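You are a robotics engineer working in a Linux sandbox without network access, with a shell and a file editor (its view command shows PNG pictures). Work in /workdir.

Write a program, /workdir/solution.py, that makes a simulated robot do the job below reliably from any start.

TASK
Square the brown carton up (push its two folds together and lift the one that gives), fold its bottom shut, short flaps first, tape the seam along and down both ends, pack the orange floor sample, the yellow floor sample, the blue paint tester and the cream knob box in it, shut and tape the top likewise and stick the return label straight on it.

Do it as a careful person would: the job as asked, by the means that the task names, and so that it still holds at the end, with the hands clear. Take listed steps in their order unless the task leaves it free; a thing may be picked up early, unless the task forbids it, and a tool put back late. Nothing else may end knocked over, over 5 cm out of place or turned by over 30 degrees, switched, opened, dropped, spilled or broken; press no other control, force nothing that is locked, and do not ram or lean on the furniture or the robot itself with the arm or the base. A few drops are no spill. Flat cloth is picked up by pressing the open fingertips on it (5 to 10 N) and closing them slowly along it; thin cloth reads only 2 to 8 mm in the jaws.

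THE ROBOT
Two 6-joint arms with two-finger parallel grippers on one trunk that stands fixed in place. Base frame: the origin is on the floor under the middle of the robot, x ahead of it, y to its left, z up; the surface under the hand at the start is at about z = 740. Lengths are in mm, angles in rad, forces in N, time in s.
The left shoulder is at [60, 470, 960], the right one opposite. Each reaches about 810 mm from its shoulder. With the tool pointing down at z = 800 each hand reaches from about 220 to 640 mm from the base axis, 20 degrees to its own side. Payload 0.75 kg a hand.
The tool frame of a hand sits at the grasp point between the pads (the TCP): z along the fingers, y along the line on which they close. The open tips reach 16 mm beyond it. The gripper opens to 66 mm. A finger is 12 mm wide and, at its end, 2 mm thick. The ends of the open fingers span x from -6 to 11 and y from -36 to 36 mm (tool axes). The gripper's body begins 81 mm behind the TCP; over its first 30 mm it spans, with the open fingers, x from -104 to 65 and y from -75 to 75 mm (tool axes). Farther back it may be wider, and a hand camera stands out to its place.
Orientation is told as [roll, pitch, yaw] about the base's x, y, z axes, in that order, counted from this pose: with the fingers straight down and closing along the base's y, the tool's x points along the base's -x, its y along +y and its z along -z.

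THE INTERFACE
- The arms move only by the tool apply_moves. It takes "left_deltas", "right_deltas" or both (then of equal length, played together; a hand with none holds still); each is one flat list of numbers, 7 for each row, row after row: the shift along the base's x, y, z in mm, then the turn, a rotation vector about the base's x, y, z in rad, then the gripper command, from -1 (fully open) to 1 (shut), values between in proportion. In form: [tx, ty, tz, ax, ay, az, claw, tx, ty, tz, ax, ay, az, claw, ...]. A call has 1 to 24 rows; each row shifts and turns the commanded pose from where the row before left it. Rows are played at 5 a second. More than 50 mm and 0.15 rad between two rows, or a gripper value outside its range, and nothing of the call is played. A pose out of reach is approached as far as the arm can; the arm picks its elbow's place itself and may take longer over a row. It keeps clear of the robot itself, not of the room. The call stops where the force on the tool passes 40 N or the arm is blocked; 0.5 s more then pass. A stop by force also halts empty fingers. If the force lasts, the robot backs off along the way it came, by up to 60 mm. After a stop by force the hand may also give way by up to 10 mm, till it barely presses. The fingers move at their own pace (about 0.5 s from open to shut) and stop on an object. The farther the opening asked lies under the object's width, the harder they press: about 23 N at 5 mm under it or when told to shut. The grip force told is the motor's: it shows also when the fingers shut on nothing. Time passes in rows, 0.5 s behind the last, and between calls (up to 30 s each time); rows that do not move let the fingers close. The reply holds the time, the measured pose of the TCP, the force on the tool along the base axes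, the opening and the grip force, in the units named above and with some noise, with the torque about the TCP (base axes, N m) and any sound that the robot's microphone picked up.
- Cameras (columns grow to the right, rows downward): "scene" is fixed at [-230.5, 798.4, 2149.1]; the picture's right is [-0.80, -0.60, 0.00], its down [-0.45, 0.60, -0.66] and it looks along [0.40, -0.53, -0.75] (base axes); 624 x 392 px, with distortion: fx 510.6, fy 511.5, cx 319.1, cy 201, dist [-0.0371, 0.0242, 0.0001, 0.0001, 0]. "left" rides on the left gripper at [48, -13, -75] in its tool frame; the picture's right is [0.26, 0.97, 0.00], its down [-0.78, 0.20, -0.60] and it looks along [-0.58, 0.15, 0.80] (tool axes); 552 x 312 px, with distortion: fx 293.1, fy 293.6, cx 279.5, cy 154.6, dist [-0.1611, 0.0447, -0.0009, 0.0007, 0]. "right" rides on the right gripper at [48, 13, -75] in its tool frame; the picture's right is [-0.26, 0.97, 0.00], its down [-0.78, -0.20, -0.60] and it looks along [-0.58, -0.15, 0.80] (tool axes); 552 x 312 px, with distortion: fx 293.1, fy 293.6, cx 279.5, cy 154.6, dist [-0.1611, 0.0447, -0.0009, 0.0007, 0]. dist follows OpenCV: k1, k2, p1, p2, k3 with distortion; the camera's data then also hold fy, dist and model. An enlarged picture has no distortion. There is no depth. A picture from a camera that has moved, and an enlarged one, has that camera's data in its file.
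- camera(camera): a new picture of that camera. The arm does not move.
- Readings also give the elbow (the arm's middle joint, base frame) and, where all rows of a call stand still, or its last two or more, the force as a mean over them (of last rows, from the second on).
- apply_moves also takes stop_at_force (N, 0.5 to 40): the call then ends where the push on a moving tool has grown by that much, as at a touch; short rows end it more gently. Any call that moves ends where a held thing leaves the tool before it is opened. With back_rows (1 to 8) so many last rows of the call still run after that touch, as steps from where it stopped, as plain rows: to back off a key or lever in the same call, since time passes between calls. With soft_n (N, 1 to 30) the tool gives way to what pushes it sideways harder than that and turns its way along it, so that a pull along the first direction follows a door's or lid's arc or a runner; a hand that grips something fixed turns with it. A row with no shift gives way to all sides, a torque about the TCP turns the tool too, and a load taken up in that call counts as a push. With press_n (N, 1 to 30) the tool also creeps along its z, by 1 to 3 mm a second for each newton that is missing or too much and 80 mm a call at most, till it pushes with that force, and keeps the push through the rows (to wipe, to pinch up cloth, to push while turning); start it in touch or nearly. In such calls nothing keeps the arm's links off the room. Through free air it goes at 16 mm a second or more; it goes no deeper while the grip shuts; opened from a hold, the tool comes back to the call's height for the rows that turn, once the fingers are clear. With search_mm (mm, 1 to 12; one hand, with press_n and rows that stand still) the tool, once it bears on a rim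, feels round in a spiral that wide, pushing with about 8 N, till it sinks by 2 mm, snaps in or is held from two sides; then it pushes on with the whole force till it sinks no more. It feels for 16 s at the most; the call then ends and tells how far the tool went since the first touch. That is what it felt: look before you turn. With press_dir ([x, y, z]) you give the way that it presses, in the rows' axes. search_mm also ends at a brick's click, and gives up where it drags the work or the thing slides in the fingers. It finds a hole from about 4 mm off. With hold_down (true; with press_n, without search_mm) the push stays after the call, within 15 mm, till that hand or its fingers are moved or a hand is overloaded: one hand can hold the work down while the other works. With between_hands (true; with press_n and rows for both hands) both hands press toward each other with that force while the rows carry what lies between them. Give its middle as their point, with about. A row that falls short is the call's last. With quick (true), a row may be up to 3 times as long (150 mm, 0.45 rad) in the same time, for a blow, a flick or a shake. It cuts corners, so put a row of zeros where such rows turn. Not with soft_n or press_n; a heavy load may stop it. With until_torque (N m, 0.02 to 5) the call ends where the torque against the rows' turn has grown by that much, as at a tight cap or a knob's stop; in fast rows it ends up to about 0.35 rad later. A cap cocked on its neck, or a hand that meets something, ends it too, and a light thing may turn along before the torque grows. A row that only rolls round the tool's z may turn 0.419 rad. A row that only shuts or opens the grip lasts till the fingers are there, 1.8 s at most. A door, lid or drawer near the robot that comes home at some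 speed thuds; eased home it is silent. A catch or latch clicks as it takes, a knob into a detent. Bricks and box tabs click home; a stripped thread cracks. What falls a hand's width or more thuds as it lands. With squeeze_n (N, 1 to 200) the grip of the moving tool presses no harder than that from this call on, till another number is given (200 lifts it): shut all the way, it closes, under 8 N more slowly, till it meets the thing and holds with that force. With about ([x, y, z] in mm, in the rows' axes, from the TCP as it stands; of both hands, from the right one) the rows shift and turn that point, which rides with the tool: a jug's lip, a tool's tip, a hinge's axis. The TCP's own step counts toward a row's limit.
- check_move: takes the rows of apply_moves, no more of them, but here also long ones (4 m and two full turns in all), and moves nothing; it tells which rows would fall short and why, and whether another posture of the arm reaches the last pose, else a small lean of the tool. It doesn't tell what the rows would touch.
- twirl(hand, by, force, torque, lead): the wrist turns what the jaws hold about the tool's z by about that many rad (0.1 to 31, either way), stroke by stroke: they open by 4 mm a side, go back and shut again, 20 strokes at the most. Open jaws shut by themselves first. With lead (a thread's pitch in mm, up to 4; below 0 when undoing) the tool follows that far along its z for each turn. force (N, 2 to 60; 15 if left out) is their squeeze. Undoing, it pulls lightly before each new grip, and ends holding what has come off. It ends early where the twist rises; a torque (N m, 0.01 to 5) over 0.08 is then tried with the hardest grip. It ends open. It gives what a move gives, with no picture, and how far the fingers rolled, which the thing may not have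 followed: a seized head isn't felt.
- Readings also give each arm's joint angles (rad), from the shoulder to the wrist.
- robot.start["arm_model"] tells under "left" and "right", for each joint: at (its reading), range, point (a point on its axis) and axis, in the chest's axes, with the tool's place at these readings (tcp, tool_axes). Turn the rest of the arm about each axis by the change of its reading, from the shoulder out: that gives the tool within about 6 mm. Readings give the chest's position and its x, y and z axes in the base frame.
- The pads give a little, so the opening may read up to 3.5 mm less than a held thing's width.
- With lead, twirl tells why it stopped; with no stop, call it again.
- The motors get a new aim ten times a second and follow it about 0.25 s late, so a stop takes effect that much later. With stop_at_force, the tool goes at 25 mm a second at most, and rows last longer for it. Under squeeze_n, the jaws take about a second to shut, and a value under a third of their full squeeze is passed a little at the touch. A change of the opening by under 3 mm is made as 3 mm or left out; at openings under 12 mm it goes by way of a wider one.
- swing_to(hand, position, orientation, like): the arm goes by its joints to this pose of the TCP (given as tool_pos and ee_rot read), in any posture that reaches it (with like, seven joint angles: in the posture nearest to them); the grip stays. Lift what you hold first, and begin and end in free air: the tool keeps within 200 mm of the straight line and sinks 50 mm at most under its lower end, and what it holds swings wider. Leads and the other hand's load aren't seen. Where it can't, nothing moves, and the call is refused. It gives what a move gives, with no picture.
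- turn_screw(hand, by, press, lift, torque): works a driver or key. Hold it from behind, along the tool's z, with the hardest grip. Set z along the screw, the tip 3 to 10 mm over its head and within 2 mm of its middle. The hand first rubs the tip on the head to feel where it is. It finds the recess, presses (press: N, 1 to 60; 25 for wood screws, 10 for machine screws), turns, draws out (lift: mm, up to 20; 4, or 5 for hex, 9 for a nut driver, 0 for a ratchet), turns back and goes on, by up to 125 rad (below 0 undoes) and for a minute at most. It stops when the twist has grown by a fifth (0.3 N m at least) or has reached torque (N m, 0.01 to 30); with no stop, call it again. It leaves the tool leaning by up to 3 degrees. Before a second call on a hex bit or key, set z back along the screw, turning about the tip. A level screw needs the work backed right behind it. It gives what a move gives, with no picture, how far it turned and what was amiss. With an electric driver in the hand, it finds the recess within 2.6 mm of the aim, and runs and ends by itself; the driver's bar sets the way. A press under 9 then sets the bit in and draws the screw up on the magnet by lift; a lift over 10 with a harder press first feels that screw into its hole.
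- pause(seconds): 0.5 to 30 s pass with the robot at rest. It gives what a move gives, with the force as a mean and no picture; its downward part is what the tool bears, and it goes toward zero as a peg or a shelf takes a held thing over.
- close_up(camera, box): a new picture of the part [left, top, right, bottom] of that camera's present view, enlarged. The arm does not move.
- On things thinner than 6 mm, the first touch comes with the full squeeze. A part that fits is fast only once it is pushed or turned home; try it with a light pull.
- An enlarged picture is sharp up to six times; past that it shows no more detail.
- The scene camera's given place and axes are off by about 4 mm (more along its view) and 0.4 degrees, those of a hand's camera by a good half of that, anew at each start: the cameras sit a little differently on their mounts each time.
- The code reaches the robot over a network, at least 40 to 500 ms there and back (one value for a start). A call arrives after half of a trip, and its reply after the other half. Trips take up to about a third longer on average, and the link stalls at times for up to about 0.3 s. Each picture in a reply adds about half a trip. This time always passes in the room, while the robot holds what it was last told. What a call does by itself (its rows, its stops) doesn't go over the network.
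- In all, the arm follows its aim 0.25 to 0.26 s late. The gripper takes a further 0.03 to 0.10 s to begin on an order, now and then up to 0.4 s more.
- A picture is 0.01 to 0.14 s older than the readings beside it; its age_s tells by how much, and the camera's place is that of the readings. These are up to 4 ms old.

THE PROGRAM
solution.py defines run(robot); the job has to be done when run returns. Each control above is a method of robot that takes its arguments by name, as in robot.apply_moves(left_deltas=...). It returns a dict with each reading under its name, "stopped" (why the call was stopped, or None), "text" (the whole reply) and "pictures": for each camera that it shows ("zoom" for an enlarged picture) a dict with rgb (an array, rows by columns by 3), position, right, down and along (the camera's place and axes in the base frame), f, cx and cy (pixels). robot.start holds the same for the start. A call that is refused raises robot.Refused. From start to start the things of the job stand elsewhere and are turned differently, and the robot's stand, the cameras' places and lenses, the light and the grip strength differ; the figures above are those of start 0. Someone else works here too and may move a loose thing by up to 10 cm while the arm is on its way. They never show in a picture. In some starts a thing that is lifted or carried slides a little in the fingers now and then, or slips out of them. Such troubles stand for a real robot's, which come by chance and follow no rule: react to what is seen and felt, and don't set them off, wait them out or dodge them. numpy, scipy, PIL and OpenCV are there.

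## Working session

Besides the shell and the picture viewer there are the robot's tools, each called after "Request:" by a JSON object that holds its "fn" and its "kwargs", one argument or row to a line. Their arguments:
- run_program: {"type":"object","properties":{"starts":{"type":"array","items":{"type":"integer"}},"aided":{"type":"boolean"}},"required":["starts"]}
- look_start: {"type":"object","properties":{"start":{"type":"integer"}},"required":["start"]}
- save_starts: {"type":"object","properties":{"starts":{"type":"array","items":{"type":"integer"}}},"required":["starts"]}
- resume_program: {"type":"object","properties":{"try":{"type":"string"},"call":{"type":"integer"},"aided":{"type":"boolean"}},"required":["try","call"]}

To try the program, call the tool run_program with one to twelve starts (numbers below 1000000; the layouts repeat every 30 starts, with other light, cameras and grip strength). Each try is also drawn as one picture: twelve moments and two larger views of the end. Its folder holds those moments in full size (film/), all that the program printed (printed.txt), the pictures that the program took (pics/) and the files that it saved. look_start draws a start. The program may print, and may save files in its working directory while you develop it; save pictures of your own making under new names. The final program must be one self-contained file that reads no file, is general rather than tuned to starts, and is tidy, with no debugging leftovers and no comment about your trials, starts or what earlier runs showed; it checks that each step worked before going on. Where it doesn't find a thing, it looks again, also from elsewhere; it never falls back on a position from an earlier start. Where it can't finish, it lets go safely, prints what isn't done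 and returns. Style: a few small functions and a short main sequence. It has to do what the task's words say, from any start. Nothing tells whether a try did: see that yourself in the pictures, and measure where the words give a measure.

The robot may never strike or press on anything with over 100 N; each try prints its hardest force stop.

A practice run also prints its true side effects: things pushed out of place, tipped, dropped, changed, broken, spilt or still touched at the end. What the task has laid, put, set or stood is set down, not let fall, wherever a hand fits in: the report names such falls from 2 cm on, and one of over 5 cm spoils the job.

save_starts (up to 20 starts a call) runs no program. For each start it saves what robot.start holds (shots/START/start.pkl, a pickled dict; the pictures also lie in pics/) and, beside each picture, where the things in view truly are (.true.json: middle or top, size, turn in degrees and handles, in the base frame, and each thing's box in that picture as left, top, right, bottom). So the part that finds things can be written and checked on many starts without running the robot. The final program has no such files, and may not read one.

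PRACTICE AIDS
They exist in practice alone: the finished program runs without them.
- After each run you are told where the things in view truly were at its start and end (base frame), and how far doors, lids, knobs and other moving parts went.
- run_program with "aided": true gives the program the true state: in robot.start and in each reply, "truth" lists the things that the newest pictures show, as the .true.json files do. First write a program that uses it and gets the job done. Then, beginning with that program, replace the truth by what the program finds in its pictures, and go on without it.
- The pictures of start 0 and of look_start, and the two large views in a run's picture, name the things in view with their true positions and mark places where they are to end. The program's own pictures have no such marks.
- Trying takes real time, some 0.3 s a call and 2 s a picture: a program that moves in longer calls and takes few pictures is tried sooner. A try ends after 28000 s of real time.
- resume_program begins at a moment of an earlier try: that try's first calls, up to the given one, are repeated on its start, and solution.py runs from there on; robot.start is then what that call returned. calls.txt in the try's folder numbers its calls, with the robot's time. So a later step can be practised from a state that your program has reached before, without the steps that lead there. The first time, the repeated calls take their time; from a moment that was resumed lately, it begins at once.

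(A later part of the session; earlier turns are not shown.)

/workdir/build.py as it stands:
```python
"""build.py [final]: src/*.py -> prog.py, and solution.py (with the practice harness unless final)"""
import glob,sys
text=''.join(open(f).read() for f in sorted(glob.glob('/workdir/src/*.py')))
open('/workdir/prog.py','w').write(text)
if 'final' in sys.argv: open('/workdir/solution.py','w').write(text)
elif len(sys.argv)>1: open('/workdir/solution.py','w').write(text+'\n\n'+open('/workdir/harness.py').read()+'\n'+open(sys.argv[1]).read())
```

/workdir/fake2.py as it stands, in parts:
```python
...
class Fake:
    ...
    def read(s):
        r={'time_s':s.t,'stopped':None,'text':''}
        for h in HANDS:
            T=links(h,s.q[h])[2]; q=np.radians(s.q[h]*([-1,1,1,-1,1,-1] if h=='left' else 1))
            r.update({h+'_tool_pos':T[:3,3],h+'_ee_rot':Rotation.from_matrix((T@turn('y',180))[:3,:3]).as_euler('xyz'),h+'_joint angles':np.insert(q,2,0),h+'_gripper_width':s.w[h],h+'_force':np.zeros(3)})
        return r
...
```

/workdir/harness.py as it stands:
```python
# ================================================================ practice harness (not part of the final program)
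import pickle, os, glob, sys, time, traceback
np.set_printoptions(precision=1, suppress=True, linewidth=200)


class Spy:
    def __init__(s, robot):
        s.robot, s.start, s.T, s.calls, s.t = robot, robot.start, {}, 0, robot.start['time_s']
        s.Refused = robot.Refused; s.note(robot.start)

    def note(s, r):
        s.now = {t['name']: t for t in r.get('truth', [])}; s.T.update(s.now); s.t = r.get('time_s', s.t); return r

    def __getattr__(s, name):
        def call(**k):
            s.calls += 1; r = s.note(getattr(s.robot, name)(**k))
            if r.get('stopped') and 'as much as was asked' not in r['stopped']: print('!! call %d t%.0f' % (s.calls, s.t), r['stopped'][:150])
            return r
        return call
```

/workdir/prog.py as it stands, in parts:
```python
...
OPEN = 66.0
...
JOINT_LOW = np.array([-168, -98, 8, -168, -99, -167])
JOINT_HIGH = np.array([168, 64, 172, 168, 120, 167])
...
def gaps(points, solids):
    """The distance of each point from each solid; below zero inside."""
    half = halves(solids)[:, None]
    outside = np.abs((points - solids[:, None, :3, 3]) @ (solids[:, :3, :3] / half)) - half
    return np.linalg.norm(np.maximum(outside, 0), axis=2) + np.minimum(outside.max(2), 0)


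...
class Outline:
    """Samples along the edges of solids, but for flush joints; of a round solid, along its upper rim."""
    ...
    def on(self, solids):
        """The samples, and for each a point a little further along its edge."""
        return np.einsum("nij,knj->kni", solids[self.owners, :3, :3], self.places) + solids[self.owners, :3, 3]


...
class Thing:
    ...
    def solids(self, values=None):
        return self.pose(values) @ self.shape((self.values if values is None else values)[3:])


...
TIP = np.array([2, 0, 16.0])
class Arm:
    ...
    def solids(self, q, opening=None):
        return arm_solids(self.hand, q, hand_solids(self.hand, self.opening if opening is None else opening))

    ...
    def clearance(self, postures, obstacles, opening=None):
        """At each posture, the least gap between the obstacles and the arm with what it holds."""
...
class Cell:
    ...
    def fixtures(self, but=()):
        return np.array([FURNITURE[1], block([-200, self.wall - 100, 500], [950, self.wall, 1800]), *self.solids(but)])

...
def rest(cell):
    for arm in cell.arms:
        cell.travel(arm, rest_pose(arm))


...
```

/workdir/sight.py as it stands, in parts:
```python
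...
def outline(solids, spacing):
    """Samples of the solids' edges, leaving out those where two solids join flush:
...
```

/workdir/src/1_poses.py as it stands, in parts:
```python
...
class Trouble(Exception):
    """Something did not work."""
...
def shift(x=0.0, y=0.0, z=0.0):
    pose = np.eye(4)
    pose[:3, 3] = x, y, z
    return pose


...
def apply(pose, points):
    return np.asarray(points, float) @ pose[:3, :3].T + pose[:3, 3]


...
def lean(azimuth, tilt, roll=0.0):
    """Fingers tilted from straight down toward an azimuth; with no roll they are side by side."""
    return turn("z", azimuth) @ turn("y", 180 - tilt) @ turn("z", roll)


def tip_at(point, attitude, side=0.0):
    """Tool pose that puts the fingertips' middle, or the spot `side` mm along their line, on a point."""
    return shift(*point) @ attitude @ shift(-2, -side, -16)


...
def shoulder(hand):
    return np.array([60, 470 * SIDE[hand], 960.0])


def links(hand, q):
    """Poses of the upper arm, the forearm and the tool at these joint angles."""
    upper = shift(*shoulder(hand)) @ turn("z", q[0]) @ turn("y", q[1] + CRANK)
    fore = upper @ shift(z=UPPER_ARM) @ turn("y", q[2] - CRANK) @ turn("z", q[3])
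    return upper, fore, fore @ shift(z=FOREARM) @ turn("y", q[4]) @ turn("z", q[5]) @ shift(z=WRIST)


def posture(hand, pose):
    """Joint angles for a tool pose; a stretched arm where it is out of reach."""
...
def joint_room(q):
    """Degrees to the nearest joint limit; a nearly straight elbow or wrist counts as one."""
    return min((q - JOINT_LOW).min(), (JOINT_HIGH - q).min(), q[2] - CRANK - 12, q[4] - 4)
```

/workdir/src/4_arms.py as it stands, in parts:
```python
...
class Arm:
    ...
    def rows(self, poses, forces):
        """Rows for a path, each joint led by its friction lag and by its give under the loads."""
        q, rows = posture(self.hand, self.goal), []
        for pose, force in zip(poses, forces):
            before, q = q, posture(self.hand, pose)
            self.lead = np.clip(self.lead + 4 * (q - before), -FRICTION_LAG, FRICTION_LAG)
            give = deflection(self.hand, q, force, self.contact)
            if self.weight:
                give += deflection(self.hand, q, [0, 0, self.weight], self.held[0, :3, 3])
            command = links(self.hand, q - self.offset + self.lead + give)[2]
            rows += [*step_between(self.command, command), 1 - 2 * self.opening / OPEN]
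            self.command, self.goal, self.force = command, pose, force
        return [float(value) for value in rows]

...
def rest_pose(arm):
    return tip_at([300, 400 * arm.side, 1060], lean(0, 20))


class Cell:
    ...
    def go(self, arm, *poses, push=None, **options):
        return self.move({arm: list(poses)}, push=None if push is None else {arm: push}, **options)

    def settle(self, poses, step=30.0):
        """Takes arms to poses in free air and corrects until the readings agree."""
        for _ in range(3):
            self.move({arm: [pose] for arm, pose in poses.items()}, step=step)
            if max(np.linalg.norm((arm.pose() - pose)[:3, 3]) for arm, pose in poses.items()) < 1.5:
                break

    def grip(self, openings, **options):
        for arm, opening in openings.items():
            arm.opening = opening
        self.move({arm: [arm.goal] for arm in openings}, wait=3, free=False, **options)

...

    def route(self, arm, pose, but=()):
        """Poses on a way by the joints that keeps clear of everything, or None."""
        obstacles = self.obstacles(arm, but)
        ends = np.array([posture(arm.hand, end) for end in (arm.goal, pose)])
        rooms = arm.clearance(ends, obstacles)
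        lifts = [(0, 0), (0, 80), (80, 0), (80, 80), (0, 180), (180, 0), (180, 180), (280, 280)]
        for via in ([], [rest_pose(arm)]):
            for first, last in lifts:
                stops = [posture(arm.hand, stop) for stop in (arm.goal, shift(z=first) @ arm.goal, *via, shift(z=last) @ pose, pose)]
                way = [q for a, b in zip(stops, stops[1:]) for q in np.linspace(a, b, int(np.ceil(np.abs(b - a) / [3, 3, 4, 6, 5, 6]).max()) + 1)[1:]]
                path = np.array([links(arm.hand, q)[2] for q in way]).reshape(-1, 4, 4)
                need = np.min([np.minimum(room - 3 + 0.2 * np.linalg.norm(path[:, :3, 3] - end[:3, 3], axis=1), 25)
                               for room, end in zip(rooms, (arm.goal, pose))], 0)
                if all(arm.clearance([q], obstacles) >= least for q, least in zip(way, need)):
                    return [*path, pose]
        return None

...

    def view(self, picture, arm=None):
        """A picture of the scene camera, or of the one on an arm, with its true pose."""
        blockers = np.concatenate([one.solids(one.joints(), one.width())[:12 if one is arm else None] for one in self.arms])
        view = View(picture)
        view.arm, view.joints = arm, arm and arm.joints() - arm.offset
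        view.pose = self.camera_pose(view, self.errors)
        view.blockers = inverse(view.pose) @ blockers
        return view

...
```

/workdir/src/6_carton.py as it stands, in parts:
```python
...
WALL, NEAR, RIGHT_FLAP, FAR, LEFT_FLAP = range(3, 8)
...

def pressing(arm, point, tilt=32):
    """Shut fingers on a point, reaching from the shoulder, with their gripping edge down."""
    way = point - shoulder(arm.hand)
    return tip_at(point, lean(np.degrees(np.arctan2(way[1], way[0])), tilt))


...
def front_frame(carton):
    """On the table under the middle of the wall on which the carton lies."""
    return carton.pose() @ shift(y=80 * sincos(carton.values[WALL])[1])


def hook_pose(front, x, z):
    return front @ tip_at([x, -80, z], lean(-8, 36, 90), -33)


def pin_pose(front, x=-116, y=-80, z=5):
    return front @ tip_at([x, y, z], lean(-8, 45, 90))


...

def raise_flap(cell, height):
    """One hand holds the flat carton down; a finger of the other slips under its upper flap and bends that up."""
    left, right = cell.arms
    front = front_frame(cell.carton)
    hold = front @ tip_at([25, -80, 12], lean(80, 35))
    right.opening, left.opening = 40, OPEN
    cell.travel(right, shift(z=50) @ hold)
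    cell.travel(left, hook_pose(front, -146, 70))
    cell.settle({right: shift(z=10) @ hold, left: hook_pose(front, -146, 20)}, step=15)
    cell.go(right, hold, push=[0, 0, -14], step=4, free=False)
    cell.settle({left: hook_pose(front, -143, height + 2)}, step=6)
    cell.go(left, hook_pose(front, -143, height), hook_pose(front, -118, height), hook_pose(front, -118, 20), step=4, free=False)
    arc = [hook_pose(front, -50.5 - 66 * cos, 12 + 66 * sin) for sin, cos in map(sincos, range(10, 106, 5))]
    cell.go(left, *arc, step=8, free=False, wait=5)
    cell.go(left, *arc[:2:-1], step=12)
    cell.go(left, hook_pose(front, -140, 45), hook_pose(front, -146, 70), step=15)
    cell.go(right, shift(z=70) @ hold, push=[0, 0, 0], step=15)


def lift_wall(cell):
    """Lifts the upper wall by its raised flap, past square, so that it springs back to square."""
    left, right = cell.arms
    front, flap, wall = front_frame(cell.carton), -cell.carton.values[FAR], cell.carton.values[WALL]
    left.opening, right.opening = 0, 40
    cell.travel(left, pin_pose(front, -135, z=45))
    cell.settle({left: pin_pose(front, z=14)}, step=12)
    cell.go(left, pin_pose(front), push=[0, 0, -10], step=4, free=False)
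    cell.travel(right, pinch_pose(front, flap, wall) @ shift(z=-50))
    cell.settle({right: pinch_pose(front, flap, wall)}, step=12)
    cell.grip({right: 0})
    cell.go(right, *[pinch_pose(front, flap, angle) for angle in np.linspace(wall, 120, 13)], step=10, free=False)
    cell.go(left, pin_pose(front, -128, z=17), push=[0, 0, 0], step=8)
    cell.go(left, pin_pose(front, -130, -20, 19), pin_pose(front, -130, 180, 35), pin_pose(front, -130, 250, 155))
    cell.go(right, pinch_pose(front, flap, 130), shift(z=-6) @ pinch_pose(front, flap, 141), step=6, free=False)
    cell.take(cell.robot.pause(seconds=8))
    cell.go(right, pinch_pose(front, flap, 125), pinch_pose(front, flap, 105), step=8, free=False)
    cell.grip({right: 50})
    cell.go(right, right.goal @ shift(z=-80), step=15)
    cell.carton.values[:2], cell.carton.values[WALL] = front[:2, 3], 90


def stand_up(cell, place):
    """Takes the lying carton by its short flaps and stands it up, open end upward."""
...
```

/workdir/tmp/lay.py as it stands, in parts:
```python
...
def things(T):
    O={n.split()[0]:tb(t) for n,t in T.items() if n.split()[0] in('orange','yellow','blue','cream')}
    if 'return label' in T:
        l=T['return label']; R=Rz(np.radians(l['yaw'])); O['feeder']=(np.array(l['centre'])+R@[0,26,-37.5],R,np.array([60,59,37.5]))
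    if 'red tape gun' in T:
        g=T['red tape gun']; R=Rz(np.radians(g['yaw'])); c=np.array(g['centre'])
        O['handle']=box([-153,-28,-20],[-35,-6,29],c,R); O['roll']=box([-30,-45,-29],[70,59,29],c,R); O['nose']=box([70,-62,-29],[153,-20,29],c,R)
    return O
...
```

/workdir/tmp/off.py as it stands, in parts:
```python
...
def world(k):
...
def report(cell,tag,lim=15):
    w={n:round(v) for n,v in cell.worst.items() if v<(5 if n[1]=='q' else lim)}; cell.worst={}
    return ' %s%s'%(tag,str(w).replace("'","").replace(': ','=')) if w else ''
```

View /workdir/start0/pics/000_scene.png

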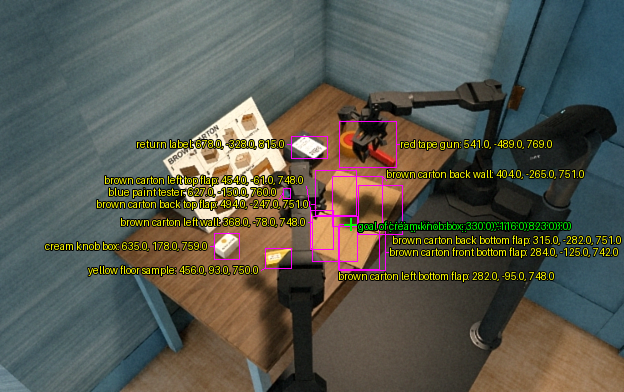

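```bash
cd /workdir/tmp; cat > lay2.py <<'EOF'
from off import *
print('k carton | label | gun | orange | yellow | knob | pot')
for k in range(30):
    r,cell=world(k); print(k,' | '.join('%d %d %d'%(t.values[0],t.values[1],(t.values[2]+90)%180-90 if t is not cell.carton else t.values[2]) for t in cell.things))
EOF
python3 lay2.py
```

```text
k carton | label | gun | orange | yellow | knob | pot
0 389 -186 11 | 678 -328 -3 | 579 -483 -7 | 319 172 -78 | 456 93 50 | 635 178 -89 | 627 -150 -89
1 428 -110 0 | 648 -300 0 | 488 -404 5 | 305 145 -45 | 416 175 88 | 618 197 0 | 616 -33 15
2 433 -65 8 | 659 -178 0 | 531 -349 -1 | 432 315 76 | 643 111 -83 | 557 213 87 | 643 297 -45
3 500 -160 23 | 725 -348 7 | 531 -425 28 | 403 109 -27 | 548 209 -1 | 613 107 65 | 675 -162 14
4 445 13 11 | 718 -260 4 | 467 -320 8 | 364 264 -16 | 512 346 -73 | 634 258 43 | 651 128 -68
5 403 -50 -13 | 618 -178 -14 | 458 -323 -5 | 313 295 -44 | 489 276 26 | 645 72 -26 | 624 254 79
6 440 -201 -3 | 695 -368 -7 | 503 -481 19 | 324 214 70 | 434 134 86 | 634 -151 39 | 529 230 75
7 404 -36 -13 | 697 -331 1 | 473 -458 1 | 401 266 -27 | 620 181 36 | 611 -181 -8 | 560 260 0
8 387 -175 -1 | 664 -390 0 | 471 -475 5 | 596 168 23 | 458 96 74 | 597 37 54 | 619 -120 -15
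9 401 -52 -4 | 642 -227 11 | 464 -337 -1 | 570 204 -65 | 320 301 -70 | 475 313 6 | 453 229 88
10 418 -86 1 | 710 -297 5 | 546 -445 0 | 363 224 74 | 515 245 -62 | 650 290 -74 | 682 -153 -77
11 411 -126 -4 | 665 -362 -10 | 472 -493 6 | 530 137 82 | 417 195 -90 | 602 -221 31 | 596 -84 -59
12 402 -19 23 | 648 -198 7 | 463 -345 -13 | 326 259 82 | 455 279 0 | 591 57 61 | 452 381 48
13 428 -60 0 | 648 -250 0 | 488 -354 5 | 639 151 34 | 430 284 -90 | 613 246 8 | 337 178 -60
14 478 -10 0 | 698 -200 0 | 538 -304 5 | 380 326 -67 | 466 275 88 | 728 265 -72 | 548 285 39
15 428 -60 0 | 648 -250 0 | 488 -354 5 | 337 238 78 | 468 214 12 | 617 117 81 | 594 300 28
16 450 -57 8 | 700 -206 -9 | 471 -317 17 | 312 311 24 | 501 233 20 | 643 165 -78 | 474 364 -82
17 383 -24 13 | 667 -182 0 | 473 -256 -3 | 329 315 -72 | 472 276 66 | 577 232 -31 | 608 96 -38
18 430 -173 2 | 652 -380 1 | 508 -470 0 | 355 105 -15 | 450 299 28 | 639 -169 32 | 480 107 22
19 352 -57 5 | 680 -251 -5 | 466 -307 5 | 326 193 21 | 454 234 -84 | 585 291 -52 | 571 178 1
20 428 -10 0 | 648 -200 0 | 488 -304 5 | 304 298 29 | 416 275 88 | 484 366 -83 | 637 248 18
21 391 -30 -6 | 680 -283 24 | 461 -374 6 | 315 316 -71 | 450 297 -40 | 599 32 -4 | 624 299 -24
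22 464 -108 9 | 746 -324 16 | 523 -357 23 | 343 240 68 | 473 229 -11 | 620 180 30 | 420 139 0
23 432 -6 -2 | 665 -200 12 | 465 -343 9 | 357 414 -80 | 640 201 -79 | 614 321 30 | 320 249 48
24 478 -10 0 | 698 -200 0 | 538 -304 5 | 376 286 -87 | 514 374 40 | 698 217 -50 | 533 252 -45
25 428 -10 0 | 648 -200 0 | 488 -304 5 | 296 263 -59 | 470 289 84 | 616 234 -74 | 562 331 -90
26 417 -73 14 | 676 -276 4 | 485 -309 20 | 325 196 -24 | 510 255 51 | 664 241 28 | 353 337 -11
27 470 0 89 | 541 -214 2 | 598 -360 0 | 325 256 1 | 623 254 -70 | 539 231 87 | 450 260 -38
28 428 -60 0 | 648 -250 0 | 488 -354 5 | 308 272 -69 | 416 225 88 | 634 255 -36 | 604 163 -48
29 414 -64 2 | 728 -267 1 | 518 -350 0 | 372 204 11 | 479 315 40 | 644 219 -44 | 630 311 60
```

```bash
cd /workdir; ls runs | tail -22 | tr '\n' ' '; grep -n "stow(" -r tmp/cmdlog tmp/devlog runs/06[5-8]*/*.py 2>/dev/null | cut -c1-330 | tail -12; ls runs/067*; cat runs/067*/printed.txt | cut -c1-200 | tail -32; cat runs/066*/printed.txt | cut -c1-200 | tail -16
```

```text
061_start20 062_start20 063_start20 064_start20 065_start20 066_start20 067_start20 068_start20 069_start20 070_start20 071_start20 072_start20 073_start20 074_start1 074_start20 074_start9 075_start20 075_start9 076_start31 076_start32 076_start41 076_start53 runs/067_start20/solution.py:9:        B=standing(a); held=pick(a,L,name); stow(a,L,B,name,held,tilts,floor)
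calls.txt
film
film.png
pics
printed.txt
solution.py
entering t422 | l tip [427.7  53.3 856.2] err [-1.8  3.1  1.8] F [ 1. -2.  0.] w 50 | [464.0, 49.0, 792.0] -90.0 90  bbf:90 btf:1 fbf:90 lbf:90 lw:88 rtf:-2 rw:88
in t425 | l tip [423.   55.3 766.4] err [-5.1  4.9  0.1] F [-0.  1.  1.] w 50 | [464.0, 49.0, 792.0] -90.0 90  bbf:90 fbf:90 lbf:90 lw:88 rbf:90 rw:88
[423.0, 64.0, 771.0]
out t431 | l tip [382.9  49.8 970.1] err [ 0.3 -0.5  4.2] F [-6.  6. -3.] w 58 | [464.0, 49.0, 792.0] -90.0 90  bbf:90 fbf:90 lbf:90 lw:88 rbf:90 rtf:-2 rw:88
   orange floor sample [ 46.5  15.  -83.5] -90.0 0
got yellow floor sample t443 | l tip [416.5 272.2 745.3] err [-0.4 -2.   0. ] F [-3.  1.  1.] w 48 | [464.0, 49.0, 792.0] -90.0 90  bbf:90 fbf:90 lw:88 rbf:90 rtf:-2
up t447 | l tip [419.5 275.6 980.5] err [ 3.5  0.5 -3.5] F [ 0.  0. -4.] w 48 | [464.0, 49.0, 792.0] -90.0 90  bbf:90 fbf:90 lw:88 rtf:-2 rw:88
entering t456 | l tip [331.8  47.9 860. ] err [-3.8  1.7  5.6] F [ 1. -1.  2.] w 48 | [464.0, 49.0, 792.0] -90.0 90  bbf:90 fbf:90 lw:88 rbf:90 rtf:-2 rw:88
in t460 | l tip [379.6  50.  759.8] err [-8.4  3.7  0.5] F [ 5. -6. -3.] w 48 | [464.0, 49.0, 792.0] -90.0 90  bbf:90 fbf:90 lw:88 rbf:90 rtf:-2 rw:88
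[381.0, 55.0, 758.0]
out t466 | l tip [380.   46.6 967. ] err [-2.6  0.3  1.1] F [ 0.  1. -4.] w 56 | [465.0, 49.0, 792.0] -90.0 90  bbf:90 fbf:90 lw:88 rbf:90 rtf:-2 rw:88
   orange floor sample [ 55.5  15.  -83.5] -90.0 0
   yellow floor sample [ -0.5   6.  -83.5] -90.0 0
got cream knob box t480 | l tip [484.4 364.7 762. ] err [ 1.  -1.8  1.4] F [-2.  0.  1.] w 44 | [465.0, 49.0, 792.0] -90.0 90  bbf:90 fbf:90 lw:88 rtf:-2 rw:88
up t484 | l tip [ 488.9  364.  1000. ] err [ 5.1 -2.1 -2. ] F [-1.  1. -5.] w 44 | [465.0, 49.0, 792.0] -90.0 90  fbf:90 lw:88 rbf:90 rtf:-2 rw:88
entering t493 | l tip [333.3  50.3 862.2] err [-3.4  2.8  7.9] F [ 0. -1.  2.] w 44 | [465.0, 49.0, 792.0] -90.0 90  bbf:90 fbf:90 lw:88 rbf:90 rtf:-2 rw:88
in t496 | l tip [337.7  51.9 788.9] err [-3.7  4.4  7.5] F [ 2. -2.  2.] w 44 | [465.0, 49.0, 792.0] -90.0 90  bbf:90 fbf:90 lw:88 rbf:90 rtf:-2 rw:88
[337.0, 55.0, 788.0]
out t502 | l tip [382.5  48.4 967.8] err [-1.1  0.7  1.9] F [-0.  0. -3.] w 53 | [465.0, 49.0, 792.0] -90.0 90  bbf:90 fbf:90 lw:88 rbf:90 rtf:-2 rw:88
   orange floor sample [ 54.5  15.  -83.5] -90.0 0
   yellow floor sample [ -1.5   6.  -83.5] -90.0 0
   cream knob box [-49.5   5.  -75.5] -89.0 4
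got blue paint tester t514 | l tip [640.5 246.3 767.5] err [ 2.2 -0.4  1. ] F [-1.  0.  1.] w 53 | [465.0, 49.0, 792.0] -90.0 90  bbf:90 fbf:90 lw:88 rbf:90 rtf:-2 rw:88
up t517 | l tip [642.  246.3 998.5] err [ 5.1 -1.8 -6.5] F [-8.  3. -4.] w 53 | [465.0, 49.0, 792.0] -90.0 90  fbf:90 lw:88 rbf:90 rtf:-2 rw:88
entering t526 | l tip [428.7  40.3 853.9] err [-1.8  2.9 -0.5] F [ 1. -1.  1.] w 53 | [465.0, 49.0, 792.0] -91.0 90  bbf:90 fbf:90 lw:88 rbf:90 rtf:-2 rw:88
in t528 | l tip [400.1  40.9 807.9] err [-2.2  3.5 -0. ] F [-5.  6. -0.] w 53 | [465.0, 49.0, 792.0] -91.0 90  bbf:90 fbf:90 lw:88 rbf:90 rtf:-2 rw:88
[402.0, 50.0, 802.0]
out t534 | l tip [384.   38.2 964.9] err [ 0.5  0.8 -1. ] F [-4.  3. -3.] w 62 | [465.0, 49.0, 792.0] -91.0 90  bbf:90 fbf:90 lw:88 rbf:90 rtf:-2 rw:88
   orange floor sample [ 55.5  14.  -83.5] -91.0 0
   yellow floor sample [ -1.5   6.  -83.5] -90.0 0
   blue paint tester [ 20.5   4.  -52.5] -42.0 0
   cream knob box [-48.5   5.  -75.5] -90.0 4
[376.5 -23.2 840.5]
pinch t801 | l tip [297.1  49.7 892.7] err [-0.4 -2.  -0.4] F [-0.  1. -0.] w 2 | r tip [457.1 -94.9 896.6] err [1.5 0.8 0.1] F [-3. -2.  1.] w 2 | [460.0, -27.0, 792.0] -92.0 90  btf:1 fbf:90 ftf:1 l
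10 t802 | l tip [303.3  49.7 891.8] err [-2.9 -1.8 -0.8] F [-5.  3.  2.] w 2 | r tip [450.  -98.8 895.9] err [ 3.4 -3.4 -0.1] F [ 8.  2. -2.] w 2 | [459.0, -31.0, 792.0] -93.0 90  btf:8 fbf:90 ftf:6 l
[-0.01, -0.38, 0.1] [0.31, 0.34, 0.0] [459.0, -31.0, 792.0] -93.0 90  btf:8 fbf:90 ftf:6 lbf:90 ltf:78 lw:89 rbf:90 rtf:81 rw:89
20 t804 | l tip [309.9  49.5 890.1] err [-4.6 -1.7 -0.5] F [-6.  5.  3.] w 3 | r tip [ 445.2 -102.   894.9] err [ 7.3 -6.9  1. ] F [ 8.  2. -0.] w 3 | [459.0, -34.0, 792.0] -94.0 90  btf:15 fbf:90 ftf
[0.26, -0.57, 0.02] [-0.06, 0.69, 0.08] [459.0, -34.0, 792.0] -94.0 90  btf:15 fbf:90 ftf:12 lbf:90 ltf:78 lw:90 rbf:90 rtf:81 rw:90
30 t805 | l tip [323.1  52.  889.7] err [0.5 1.1 2.6] F [-7.  9.  6.] w 5 | r tip [ 444.1 -110.   894.2] err [ 14.3 -15.1   3.9] F [ 8. -3.  2.] w 6 | [464.0, -44.0, 792.0] -98.0 90  btf:16 fbf:90 ftf
[0.41, -0.98, 0.19] [-0.44, 1.13, 0.47] [464.0, -44.0, 792.0] -98.0 90  btf:16 fbf:90 ftf:12 lbf:90 ltf:79 lw:90 rbf:90 rtf:81 rw:90
40 t806 | l tip [334.7  53.2 889.3] err [4.8 2.7 6.9] F [-9. 11. 12.] w 9 | r tip [ 444.  -114.8  893.7] err [ 21.6 -20.    8.3] F [ 5. -8. 10.] w 10 | [468.0, -51.0, 792.0] -103.0 90  btf:16 fbf:90 f
[0.41, -1.46, 0.37] [-0.34, 1.44, 0.54] [468.0, -51.0, 792.0] -103.0 90  btf:16 fbf:90 ftf:13 lbf:90 ltf:79 lw:90 rbf:90 rtf:81 rw:90
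50 t807 | l tip [343.9  53.  889.2] err [ 7.6  2.9 12.6] F [-10.  12.  15.] w 13 | r tip [ 443.  -117.9  893.8] err [ 27.  -23.3  14.4] F [ 7. -7. 14.] w 15 | [471.0, -57.0, 792.0] -106.0 90  btf:17 f
[0.4, -1.59, 0.44] [-0.15, 1.71, 0.7] [471.0, -57.0, 792.0] -106.0 90  btf:17 fbf:90 ftf:15 lbf:90 ltf:80 lw:90 rbf:90 rtf:82 rw:90
```

```bash
cd /workdir; cat runs/067*/solution.py | cut -c1-260; cat runs/073*/solution.py | cut -c1-260; cat runs/071*/solution.py | cut -c1-260
```

```text
import sys
sys.path.insert(0,'/workdir')
from steps import *
def run(robot):
    a=Dev(robot); L,R=HANDS
    stand_up(a,lying(a,True),shift(385,40,793.5))
    a.move({h:[shift(-40,SG[h]*30,60)@a.goal[h]@turn('y',-15)] for h in HANDS}); a.travel({R:[shift(350,-330,1050)@lean(0,0)],L:[shift(350,200,1050)@lean(0,0)]})
    for name,tilts,floor in(('orange floor sample',(25,),0),('yellow floor sample',(-10,3),0),('cream knob box',(-23,),0),('blue paint tester',(10,),20)):
        B=standing(a); held=pick(a,L,name); stow(a,L,B,name,held,tilts,floor)
    a.travel({L:[look(a,L,apply(B,[0,0,-50]),lean(-90,-5),260)]}); a.cam(L)
import sys
sys.path.insert(0,'/workdir')
from steps import *
def run(robot):
    a=Dev(robot); L,R=HANDS
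    B=standing(a); print(a.st())
    H=a.mem['H']=take_gun(a,shift(444,-318,769)@turn('z',6),B); a.mem['B']=B
    run=tape(a,B,H); run((150,-48,45,0,0)); run((190,20,30,0,0)); run((200,60,15,0,0))
    a.go(L,shift(z=25)@a.goal[L],push=[0,0,0],step=8); a.go(L,shift(-20,120,40)@a.goal[L]); a.show('released')
    a.go(R,gun_at(B,150,130,0)@H,gun_at(B,-220,130,0)@H); put_gun(a,shift(452,-318,769)@turn('z',5))
    print('\n'*3)
    slide(a,standing(a),shift(400,10,840.5)@turn('z',15)); a.go(L,shift(-60,150,40)@a.goal[L]); a.mem['B']=B=standing(a); print(B[:3,3],a.st())
    F=shift(591,-200,815)
    def P(x,z,tilt=68): return F@tip_at([x,0,z],lean(0,tilt,90))
    a.opening[R]=22; a.travel({R:[P(-60,110)]}); a.settle(R,P(-30,12))
    a.settle(R,P(11,-2),step=6); lab(a,'at'); a.grip(R,0); lab(a,'pinched')
    a.go(R,P(6,25),P(0,50),P(-10,80),P(-30,130),step=8); lab(a,'up')
    def Q(y,z,tilt=66): return B@tip_at([-36,y,6.5+z],lean(90,tilt,90))
    a.travel({R:[Q(-30,110)]},step=15); a.settle(R,Q(-28,75))
    def tell(tag):
        lab(a,tag); t=a.T.get('return label')
        if t: print('    in B',apply(inverse(B),t['centre']))
    tell('over')
    for y,z in((-30,55),(-35,40),(-40,25),(-43,12),(-44,3)):
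        a.go(R,Q(y,z),step=4); tell((y,z))
    a.zoom('scene',apply(B,[-36,0,0]),45)
    a.opening[L]=0; hold=B@tip_at([-36,20,6.5],lean(-90,30)); a.travel({L:[shift(z=60)@hold]}); a.go(L,shift(z=8)@hold); a.go(L,hold,push=[0,0,-8],step=4,free=False); tell('held')
    a.grip(R,14); tell('open'); a.go(R,Q(-52,8),step=3); tell('back'); a.go(R,Q(-70,10),step=4); tell('back2'); a.go(R,Q(-130,60)); tell('away')
    a.go(L,shift(z=10)@hold,push=[0,0,0]); a.go(L,shift(-40,150,120)@hold); tell('end'); a.zoom('scene',apply(B,[-36,0,0]),45)
import sys
sys.path.insert(0,'/workdir')
from steps import *
def run(robot):
    a=Dev(robot); L,R=HANDS
    B=shift(407.5,-87.5,840.5)@turn('z',41)
    H=a.mem['H']=take_gun(a,shift(444,-318,769)@turn('z',6),B); a.mem['B']=B
    run=tape(a,B,H); run((150,-48,45,0,0)); run((190,20,30,0,0)); run((200,60,15,0,0))
    a.go(L,shift(z=25)@a.goal[L],push=[0,0,0],step=8); a.go(L,shift(-20,120,40)@a.goal[L]); a.show('released')
    a.go(R,gun_at(B,150,130,0)@H,gun_at(B,-220,130,0)@H); put_gun(a,shift(452,-318,769)@turn('z',5))
    a.travel({R:[look(a,R,apply(B,[0,-113,-20]),rot(B)@lean(80,30),260)]}); a.cam(R); a.zoom('scene',apply(B,[0,0,0]),70)
```

```bash
cd /workdir; python3 - <<'EOF'
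import re
s=open('src/6_carton.py').read()
s=s.replace('''def pressing(arm, point, tilt=32):
    """Shut fingers on a point, reaching from the shoulder, with their gripping edge down."""
    way = point - shoulder(arm.hand)
    return tip_at(point, lean(np.degrees(np.arctan2(way[1], way[0])), tilt))
''','''def pressing(arm, point):
    """Fingertips on a point, leaning away from the shoulder as far as the reach asks for."""
    x, y, _ = point - shoulder(arm.hand)
    return tip_at(point, lean(np.degrees(np.arctan2(y, x)), np.interp(np.hypot(x, y), (560, 700), (8, 46))))
''')
open('src/6_carton.py','w').write(s)
EOF
python3 build.py; cd tmp; cat > t10.py <<'EOF'
from off import *
r,cell=world(20); c=cell.carton; cell.things=cell.things[:3]; rest(cell); c.values[:3]=460,-10,0
w=r.watch
def watch(rows):
    L,R=cell.arms; q=r.q; so=R.solids(q['right'],r.w['right']); sl=L.solids(q['left'],r.w['left']); P=L.outline.on(sl)[0]; g=gaps(P,so); i,j=np.unravel_index(g.argmin(),g.shape)
    jl=[np.r_[q[h]-JOINT_LOW,JOINT_HIGH-q[h]] for h in HANDS]; pl=L.clearance([q['left']],cell.fixtures()[:1],r.w['left'])[0]
    if g.min()<8 or pl<8 or min(j.min() for j in jl)<3: print(r.n,'gap %.0f R%d L%d'%(g.min(),i,L.outline.owners[j]),'plat %.0f'%pl,apply(links('left',q['left'])[2],TIP),q['left'],q['right'])
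r.watch=watch
raise_flap(cell,4); rest(cell); c.values[FAR]=-38; print('lift'); lift_wall(cell); rest(cell); print('up'); stand_up(cell,(395,-50,0))
EOF
python3 t10.py | awk 'NR%2==1 || /lift|up/' | cut -c1-170 | head -50
```

```text
13 gap 4 R12 L2 plat 67 [371.7 -15.  793.1] [-68.4  44.5  78.8  45.1  46.3   0.1] [ 40.1  55.1  71.   37.6  35.9 -68.1]
13 gap 7 R14 L0 plat 109 [418.3 -12.1 834.4] [-63.5  43.8  71.   38.8  50.6  13.1] [ 40.1  55.1  71.   37.6  35.9 -68.1]
13 gap -4 R14 L0 plat 109 [429.6 -12.  836.3] [-62.4  44.6  69.   38.   50.9  15.1] [ 40.1  55.1  71.   37.6  35.9 -68.1]
13 gap -14 R14 L2 plat 109 [441.1 -12.  836.3] [-61.3  45.7  66.8  37.3  51.1  16.9] [ 40.1  55.1  71.   37.6  35.9 -68.1]
13 gap -19 R14 L4 plat 108 [452.4 -11.9 834.2] [-60.2  47.1  64.7  36.7  51.1  18.6] [ 40.1  55.1  71.   37.6  35.9 -68.1]
13 gap -19 R14 L4 plat 108 [452.4 -11.9 834.2] [-60.2  47.1  64.7  36.7  51.1  18.6] [ 40.1  55.1  71.   37.6  35.9 -68.1]
13 gap -19 R14 L4 plat 108 [452.4 -11.9 834.2] [-60.2  47.1  64.7  36.7  51.1  18.6] [ 40.1  55.1  71.   37.6  35.9 -68.1]
15 gap -19 R14 L4 plat 108 [452.4 -11.9 834.2] [-60.2  47.1  64.7  36.7  51.1  18.6] [ 40.1  55.1  71.   37.6  35.9 -68.1]
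15 gap -13 R14 L0 plat 109 [438.5 -13.7 843.9] [-61.7  44.6  67.6  37.7  50.8  16.5] [ 40.1  55.1  71.   37.6  35.9 -68.1]
15 gap -1 R14 L0 plat 109 [427.  -14.1 843.9] [-62.8  43.5  69.7  38.4  50.5  14.7] [ 40.1  55.1  71.   37.6  35.9 -68.1]
15 gap 7 R12 L2 plat 68 [371.7 -11.2 795. ] [-68.2  44.1  78.9  44.   47.1   2.3] [ 40.1  55.1  71.   37.6  35.9 -68.1]
liftTraceback (most recent call last):
  File "/workdir/tmp/t10.py", line 9, in <module>
    raise_flap(cell,4); rest(cell); c.values[FAR]=-38; print('lift'); lift_wall(cell); rest(cell); print('up'); stand_up(cell,(395,-50,0))
                                                                      ~~~~~~~~~^^^^^^
  File "/workdir/prog.py", line 952, in lift_wall
    cell.travel(right, pinch_pose(front, flap, wall) @ shift(z=-50))
    ~~~~~~~~~~~^^^^^^^^^^^^^^^^^^^^^^^^^^^^^^^^^^^^^^^^^^^^^^^^^^^^^
  File "/workdir/prog.py", line 657, in travel
    raise Trouble(f"the {arm.hand} hand has no free way")
prog.Trouble: the right hand has no free way
```

```bash
cd /workdir; for r in 029 030 031; do echo "== $r"; cat runs/${r}*/solution.py | cut -c1-240 | tail -n +4; done | head -70; grep -n "def pin\|def hook\|def flat" -A4 dev.py | head -20
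```

```text
== 029
DOWN=dict(press_dir=[0,0,-1],free=False)
def run(robot):
    a=Dev(robot); a.cam('scene'); F=a.flat(); RL=lean(-8,36,90); RR=lean(80,35)
    a.opening['right']=40
    a.travel({'left':tip_at([330,200,900],RL),'right':F@tip_at([25,-80,70],RR)})
    a.settle('right',F@tip_at([25,-80,24],RR))
    a.go('right',F@tip_at([25,-80,14],RR),step=3,wait=4,press_n=4,**DOWN)
    a.go('right',shift(x=16)@a.goal['right'],step=4,wait=2,press_n=4,**DOWN)
    a.go('right',a.goal['right'],wait=6,press_n=14,hold_down=True,**DOWN); a.show('pin','right'); F=a.flat()
    H=lambda v,z: F@tip_at([v,-80,z],RL,-33)
    a.go('left',H(-146,70)); a.settle('left',H(-146,12),step=10); a.settle('left',H(-143,4),step=3,within=1)
    a.go('left',H(-118,4),step=3,free=False)
    a.go('left',H(-118,20),step=1.5,free=False); a.show('hook','left')
    E=lambda ph,r=66: H(-50.5-r*np.cos(np.radians(ph)),12+r*np.sin(np.radians(ph)))
    for lo,top in ((10,55),(55,85),(85,105)):
        a.go('left',*[E(t) for t in range(lo,top+1,5)],step=8,free=False); a.show(top,'left','right')
    a.go('left',*[E(t,70) for t in range(105,24,-5)],step=8); a.show('rest','left'); F=a.flat()
    a.opening['left']=0
    P=lambda v,z: F@tip_at([v,-80,z],lean(-15,38,90))
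    a.go('left',P(-150,40)); a.show('back','left')
    a.go('right',shift(z=25)@a.pose('right'),step=8); a.show('off','right'); F=a.flat()
    a.settle('left',P(-116,14),step=10); a.go('left',P(-116,5),step=3,wait=6,press_n=10,hold_down=True,**DOWN); a.show('pin2','left'); a.cam('left'); a.cam('scene')
== 030
DOWN=dict(press_dir=[0,0,-1],free=False)
def run(robot):
    a=Dev(robot); a.cam('scene'); F=a.flat()
    P=lambda v,z,s=0: F@tip_at([v,-80,z],lean(-15,34,90),s)
    a.go('left',P(-128,78),step=20)
    a.go('right',shift(z=35)@a.pose('right'),step=8); a.show('off','right')
    a.grip('left',0); F=a.flat()
    a.go('left',P(-130,45),step=10)
    a.settle('left',P(-118,14),step=10); a.go('left',P(-118,5),step=3,wait=6,press_n=10,hold_down=True,**DOWN); a.show('pin2','left'); F=a.flat()
    def flap(th,ph,u,r):
        t=np.radians(th); p=np.radians(ph)
        return [-50.5-r*np.cos(p),-(u-160+160*np.cos(t)),4.5+160*np.sin(t)+r*np.sin(p)]
    G=lambda th,r=45: F@tip_at(flap(th,38,240,r),lean(5,50,90))
    a.opening['right']=40
    a.go('right',shift(y=-120,z=90)@a.pose('right'))
    a.travel({'right':shift(z=30)@G(2,100)}); a.settle('right',G(2,95)); a.settle('right',G(2),step=12); a.show('at','right','left')
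    a.grip('right',0); a.show('pinch','right','left'); a.cam('right')
    for lo,hi in((4,12),(14,24),(26,40)):
        a.go('right',*[G(t) for t in range(lo,hi+1,2)],free=False); a.show(hi,'right','left')
    a.grip('right',40); a.show('open','right'); a.go('right',G(36,95),step=12); a.show('away','right'); a.cam('scene')
== 031
DOWN=dict(press_dir=[0,0,-1],free=False)
def run(robot):
    a=Dev(robot); a.cam('scene'); F=a.flat()
    P=lambda v,z,t=45: F@tip_at([v,-80,z],lean(-8,t,90))
    a.go('left',P(-126,78,36),step=20)
    a.go('right',shift(z=60)@a.pose('right'),step=8); a.show('off','right')
    a.grip('left',0); F=a.flat()
    a.go('left',P(-126,45),step=10)
    a.settle('left',P(-116,14),step=10); a.go('left',P(-116,5),step=3,wait=6,press_n=10,hold_down=True,**DOWN); a.show('pin2','left'); F=a.flat()
    def flap(th,ph,u,r):
        t=np.radians(th); p=np.radians(ph)
        return [-50.5-r*np.cos(p),-(u-160+160*np.cos(t)),4.5+160*np.sin(t)+r*np.sin(p)]
    att=lean(0,52,0)@turn('x',-25)@turn('z',90)
    G=lambda th,r=45: F@tip_at(flap(th,38,235,45),att)@shift(z=45-r)
    a.opening['right']=40
    a.go('right',shift(y=-120,z=70)@a.pose('right'))
    a.travel({'right':shift(z=30)@G(2,100)}); a.settle('right',G(2,95)); a.settle('right',G(2),step=12); print(a.joints('right'))
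    a.grip('right',0); a.show('pinch','right','left')
    for lo,hi in((4,24),(27,48),(51,72),(75,90),(93,111)):
        a.go('right',*[G(t) for t in range(lo,hi+1,3)],free=False); a.show(hi,'right')
    a.grip('right',40); a.show('open','right'); a.go('right',G(100,110),step=12); a.show('away','right','left'); a.cam('scene')
40:    def flat(s):
41-        c=s.T['brown carton']; return shift(*c['centre'][:2],TABLE)@turn('z',c['yaw']+90)
42-def chk(L=None,R=None,wl=66,wr=66,**k): geo.check(L=L if L is None else pr(L)+(wl,),R=R if R is None else pr(R)+(wr,),**k)
43-def cb(F,th=2,bot=(0,0,0,0),top=(0,0,0,0)):
44-    T=F@shift(z=3)@turn('z',-90); return geo.carton_boxes(T[:3,3],T[:3,:3],th,bot,top)
```

```bash
cd /workdir; python3 - <<'EOF'
s=open('src/4_arms.py').read()
a=s.index('    def route(self'); b=s.index('    def view(self, picture')
s=s[:a]+'''    def routes(self, arm, pose, but=()):
        """Ways by the joints to a pose, the most direct first, each with the mm by which it comes too near anything."""
        obstacles, ends = self.obstacles(arm, but), (arm.goal, pose)
        rooms = arm.clearance([posture(arm.hand, end) for end in ends], obstacles)
        for via in ([], [rest_pose(arm)]):
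            for lifts in (0, 0), (0, 80), (80, 0), (80, 80), (0, 180), (180, 0), (180, 180), (280, 280):
                first, last = (shift(z=0.7 * lift) @ end @ shift(z=-0.3 * lift) for lift, end in zip(lifts, ends))
                stops = [posture(arm.hand, stop) for stop in (arm.goal, first, *via, last, pose)]
                way = [q for a, b in zip(stops, stops[1:])
                       for q in np.linspace(a, b, int(np.ceil(np.abs(b - a) / [3, 3, 4, 6, 5, 6]).max()) + 1)[1:]]
                path = np.array([*(links(arm.hand, q)[2] for q in way), pose])
                need = np.min([np.minimum(room - 3 + 0.15 * np.linalg.norm((path - end)[:, :3, 3], axis=1), 25)
                               for room, end in zip(rooms, ends)], 0)
                if all(joint_room(q) > -8 for q in stops):
                    yield path, np.max(need[:-1] - arm.clearance(way, obstacles), initial=0)

    def travel(self, arm, pose, but=(), step=45.0):
        best, lack = None, 12
        for path, short in self.routes(arm, pose, but):
            if short < lack:
                best, lack = path, short
            if lack == 0:
                break
        if best is None:
            raise Trouble(f"the {arm.hand} hand has no free way")
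        self.go(arm, *best, step=step)

'''+s[b:]
open('src/4_arms.py','w').write(s)
s=open('src/6_carton.py').read()
a=s.index('def hook_pose'); b=s.index('def pin_pose')
s=s[:a]+'''def hook_pose(front, x, z, opening=OPEN):
    return front @ tip_at([x, -80, z], lean(-8, 36, 90), -opening / 2)


'''+s[b:]
a=s.index('def raise_flap'); b=s.index('def lift_wall')
s=s[:a]+'''def raise_flap(cell, height):
    """One hand holds the flat carton down; a finger of the other slips under its upper flap and bends that up."""
    left, right = cell.arms
    front = front_frame(cell.carton)
    hold = front @ tip_at([32, -85, 10], lean(88, 38))

    def arc(angles):
        return [hook_pose(front, -50.5 - 66 * cos, 12 + 66 * sin, left.opening) for sin, cos in map(sincos, angles)]

    right.opening, left.opening = 24, OPEN
    cell.travel(right, shift(z=50) @ hold)
    cell.travel(left, hook_pose(front, -146, 70))
    cell.settle({right: shift(z=10) @ hold, left: hook_pose(front, -146, 20)}, step=15)
    cell.go(right, hold, push=[0, 0, -14], step=4, free=False)
    cell.settle({left: hook_pose(front, -143, height + 2)}, step=6)
    cell.go(left, hook_pose(front, -143, height), hook_pose(front, -118, height), step=4, free=False)
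    cell.go(left, hook_pose(front, -118, 20), step=2, free=False)
    cell.go(left, *arc(range(10, 41, 5)), step=8, free=False)
    cell.grip({left: 0})
    cell.go(left, *arc(range(65, 91, 5)), step=8, free=False, wait=5)
    cell.go(left, *arc(range(80, 25, -10)), hook_pose(front, -140, 50, 0), hook_pose(front, -146, 70, 0), step=15)
    cell.go(right, shift(z=70) @ hold, push=[0, 0, 0], step=15)


'''+s[b:]
open('src/6_carton.py','w').write(s)
EOF
python3 build.py; cd tmp; python3 t10.py | awk 'NR%2==1 || /lift|up/' | cut -c1-170 | head -50
```

```text
lift
up
51 gap 90 R12 L12 plat 30 [336.7 185.5 846.6] [ -76.    30.   134.5  102.7   72.  -164.4] [ 80.7  41.7 102.6 -91.7  71.5 142.7]
51 gap 88 R12 L12 plat 31 [361.8 184.4 841.5] [ -71.3   31.6  132.5  107.2   70.7 -164.1] [ 77.3  43.1 100.9 -94.2  69.5 142.4]
52 gap 86 R12 L12 plat 33 [374.1 183.5 839.2] [ -69.1   32.4  131.3  109.3   70.  -164.2] [ 75.8  43.9  99.8 -95.4  68.6 142.6]
52 gap 86 R12 L12 plat 33 [374.1 183.5 839.2] [ -69.1   32.4  131.3  109.3   70.  -164.2] [ 75.8  43.9  99.8 -95.4  68.6 142.6]
```

```bash
cd /workdir; python3 - <<'EOF'
s=open('src/4_arms.py').read()
s=s.replace('''            command = links(self.hand, q - self.offset + self.lead + give)[2]
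''','''            command = links(self.hand, np.clip(q - self.offset + self.lead + give, JOINT_LOW, JOINT_HIGH))[2]
''')
open('src/4_arms.py','w').write(s)
EOF
python3 build.py; cd tmp; cat > t11.py <<'EOF'
from off import *
r,cell=world(20); c=cell.carton; cell.things=cell.things[:3]; rest(cell); c.values[:3]=460,-10,0
w=r.watch; Z={}; tag='0'
def mark(P,t):
    for x,y,z in P[P[:,2]<740+41+12]: Z.setdefault((int(round(x/20)),int(round(y/20))),t)
def watch(rows):
    w(rows)
    for a in cell.arms: mark(a.outline.on(a.solids(r.q[a.hand],r.w[a.hand]))[0],tag)
r.watch=watch; out=''
def S(t,f,*a):
    global out,tag
    tag=t
    so=c.solids(); mark(Outline(so,8).on(so)[0],'#')
    try: f(cell,*a); rest(cell)
    except Trouble as e: out+=' [%s %s]'%(t,e)
    out+=report(cell,t)
S('h',raise_flap,4); c.values[FAR]=-38; S('l',lift_wall); S('u',stand_up,(395,-50,0)); S('s',fold_short_flaps); S('L',fold_long_flaps,(404,-84,42)); cell.go(cell.left,shift(z=30)@cell.left.goal)
S('d',lay_down,(467,-40,0)); S('U',stand_up,(385,40,0)); S('s',fold_short_flaps); S('L',fold_long_flaps,(404,-84,42))
print(out)
print('    '+''.join('%-5d'%(y*20) for y in range(20,-21,-5)))
for x in range(32,11,-1): print(x*20,''.join(Z.get((x,y),'.') for y in range(20,-21,-1)))
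EOF
python3 t11.py
```

```text
 l{Lplat=13, Larm=8, Rarm=14} u{Lq5=3} L{Lq4=3} L{Lq4=0, Rtape =10}
    400  300  200  100  0    -100 -200 -300 -400 
640 .........................................
620 .........................................
600 ...........####################..........
580 ...........#########..#########..........
560 ...........#.......#..#..h....#..........
540 ...........#.......#..#..h#...#..........
520 ...........#....#####h#hhh###.#..........
500 ...........#....#....hhhhh.##.#..........
480 ...........#....#####hhhhhhh###..........
460 ...........##########hhhhhhh###..........
440 ...........###..##..##hhhh..#.##.........
420 ...........###..##.##.###h.##.##.........
400 ........sss###..#####h###hs####..........
380 ........sss###..####hh###ss#ll#..........
360 ...........###..####hh###..#ll#..........
340 .......llll#########hh#########..........
320 .......llll####################l...l.....
300 ......lllllllllllllhhh####..lllll........
280 ........lllllllllllhhh###....llll........
260 ...............llllhhhll.....lllll.......
240 .................lll.hllll...lllll.......
```

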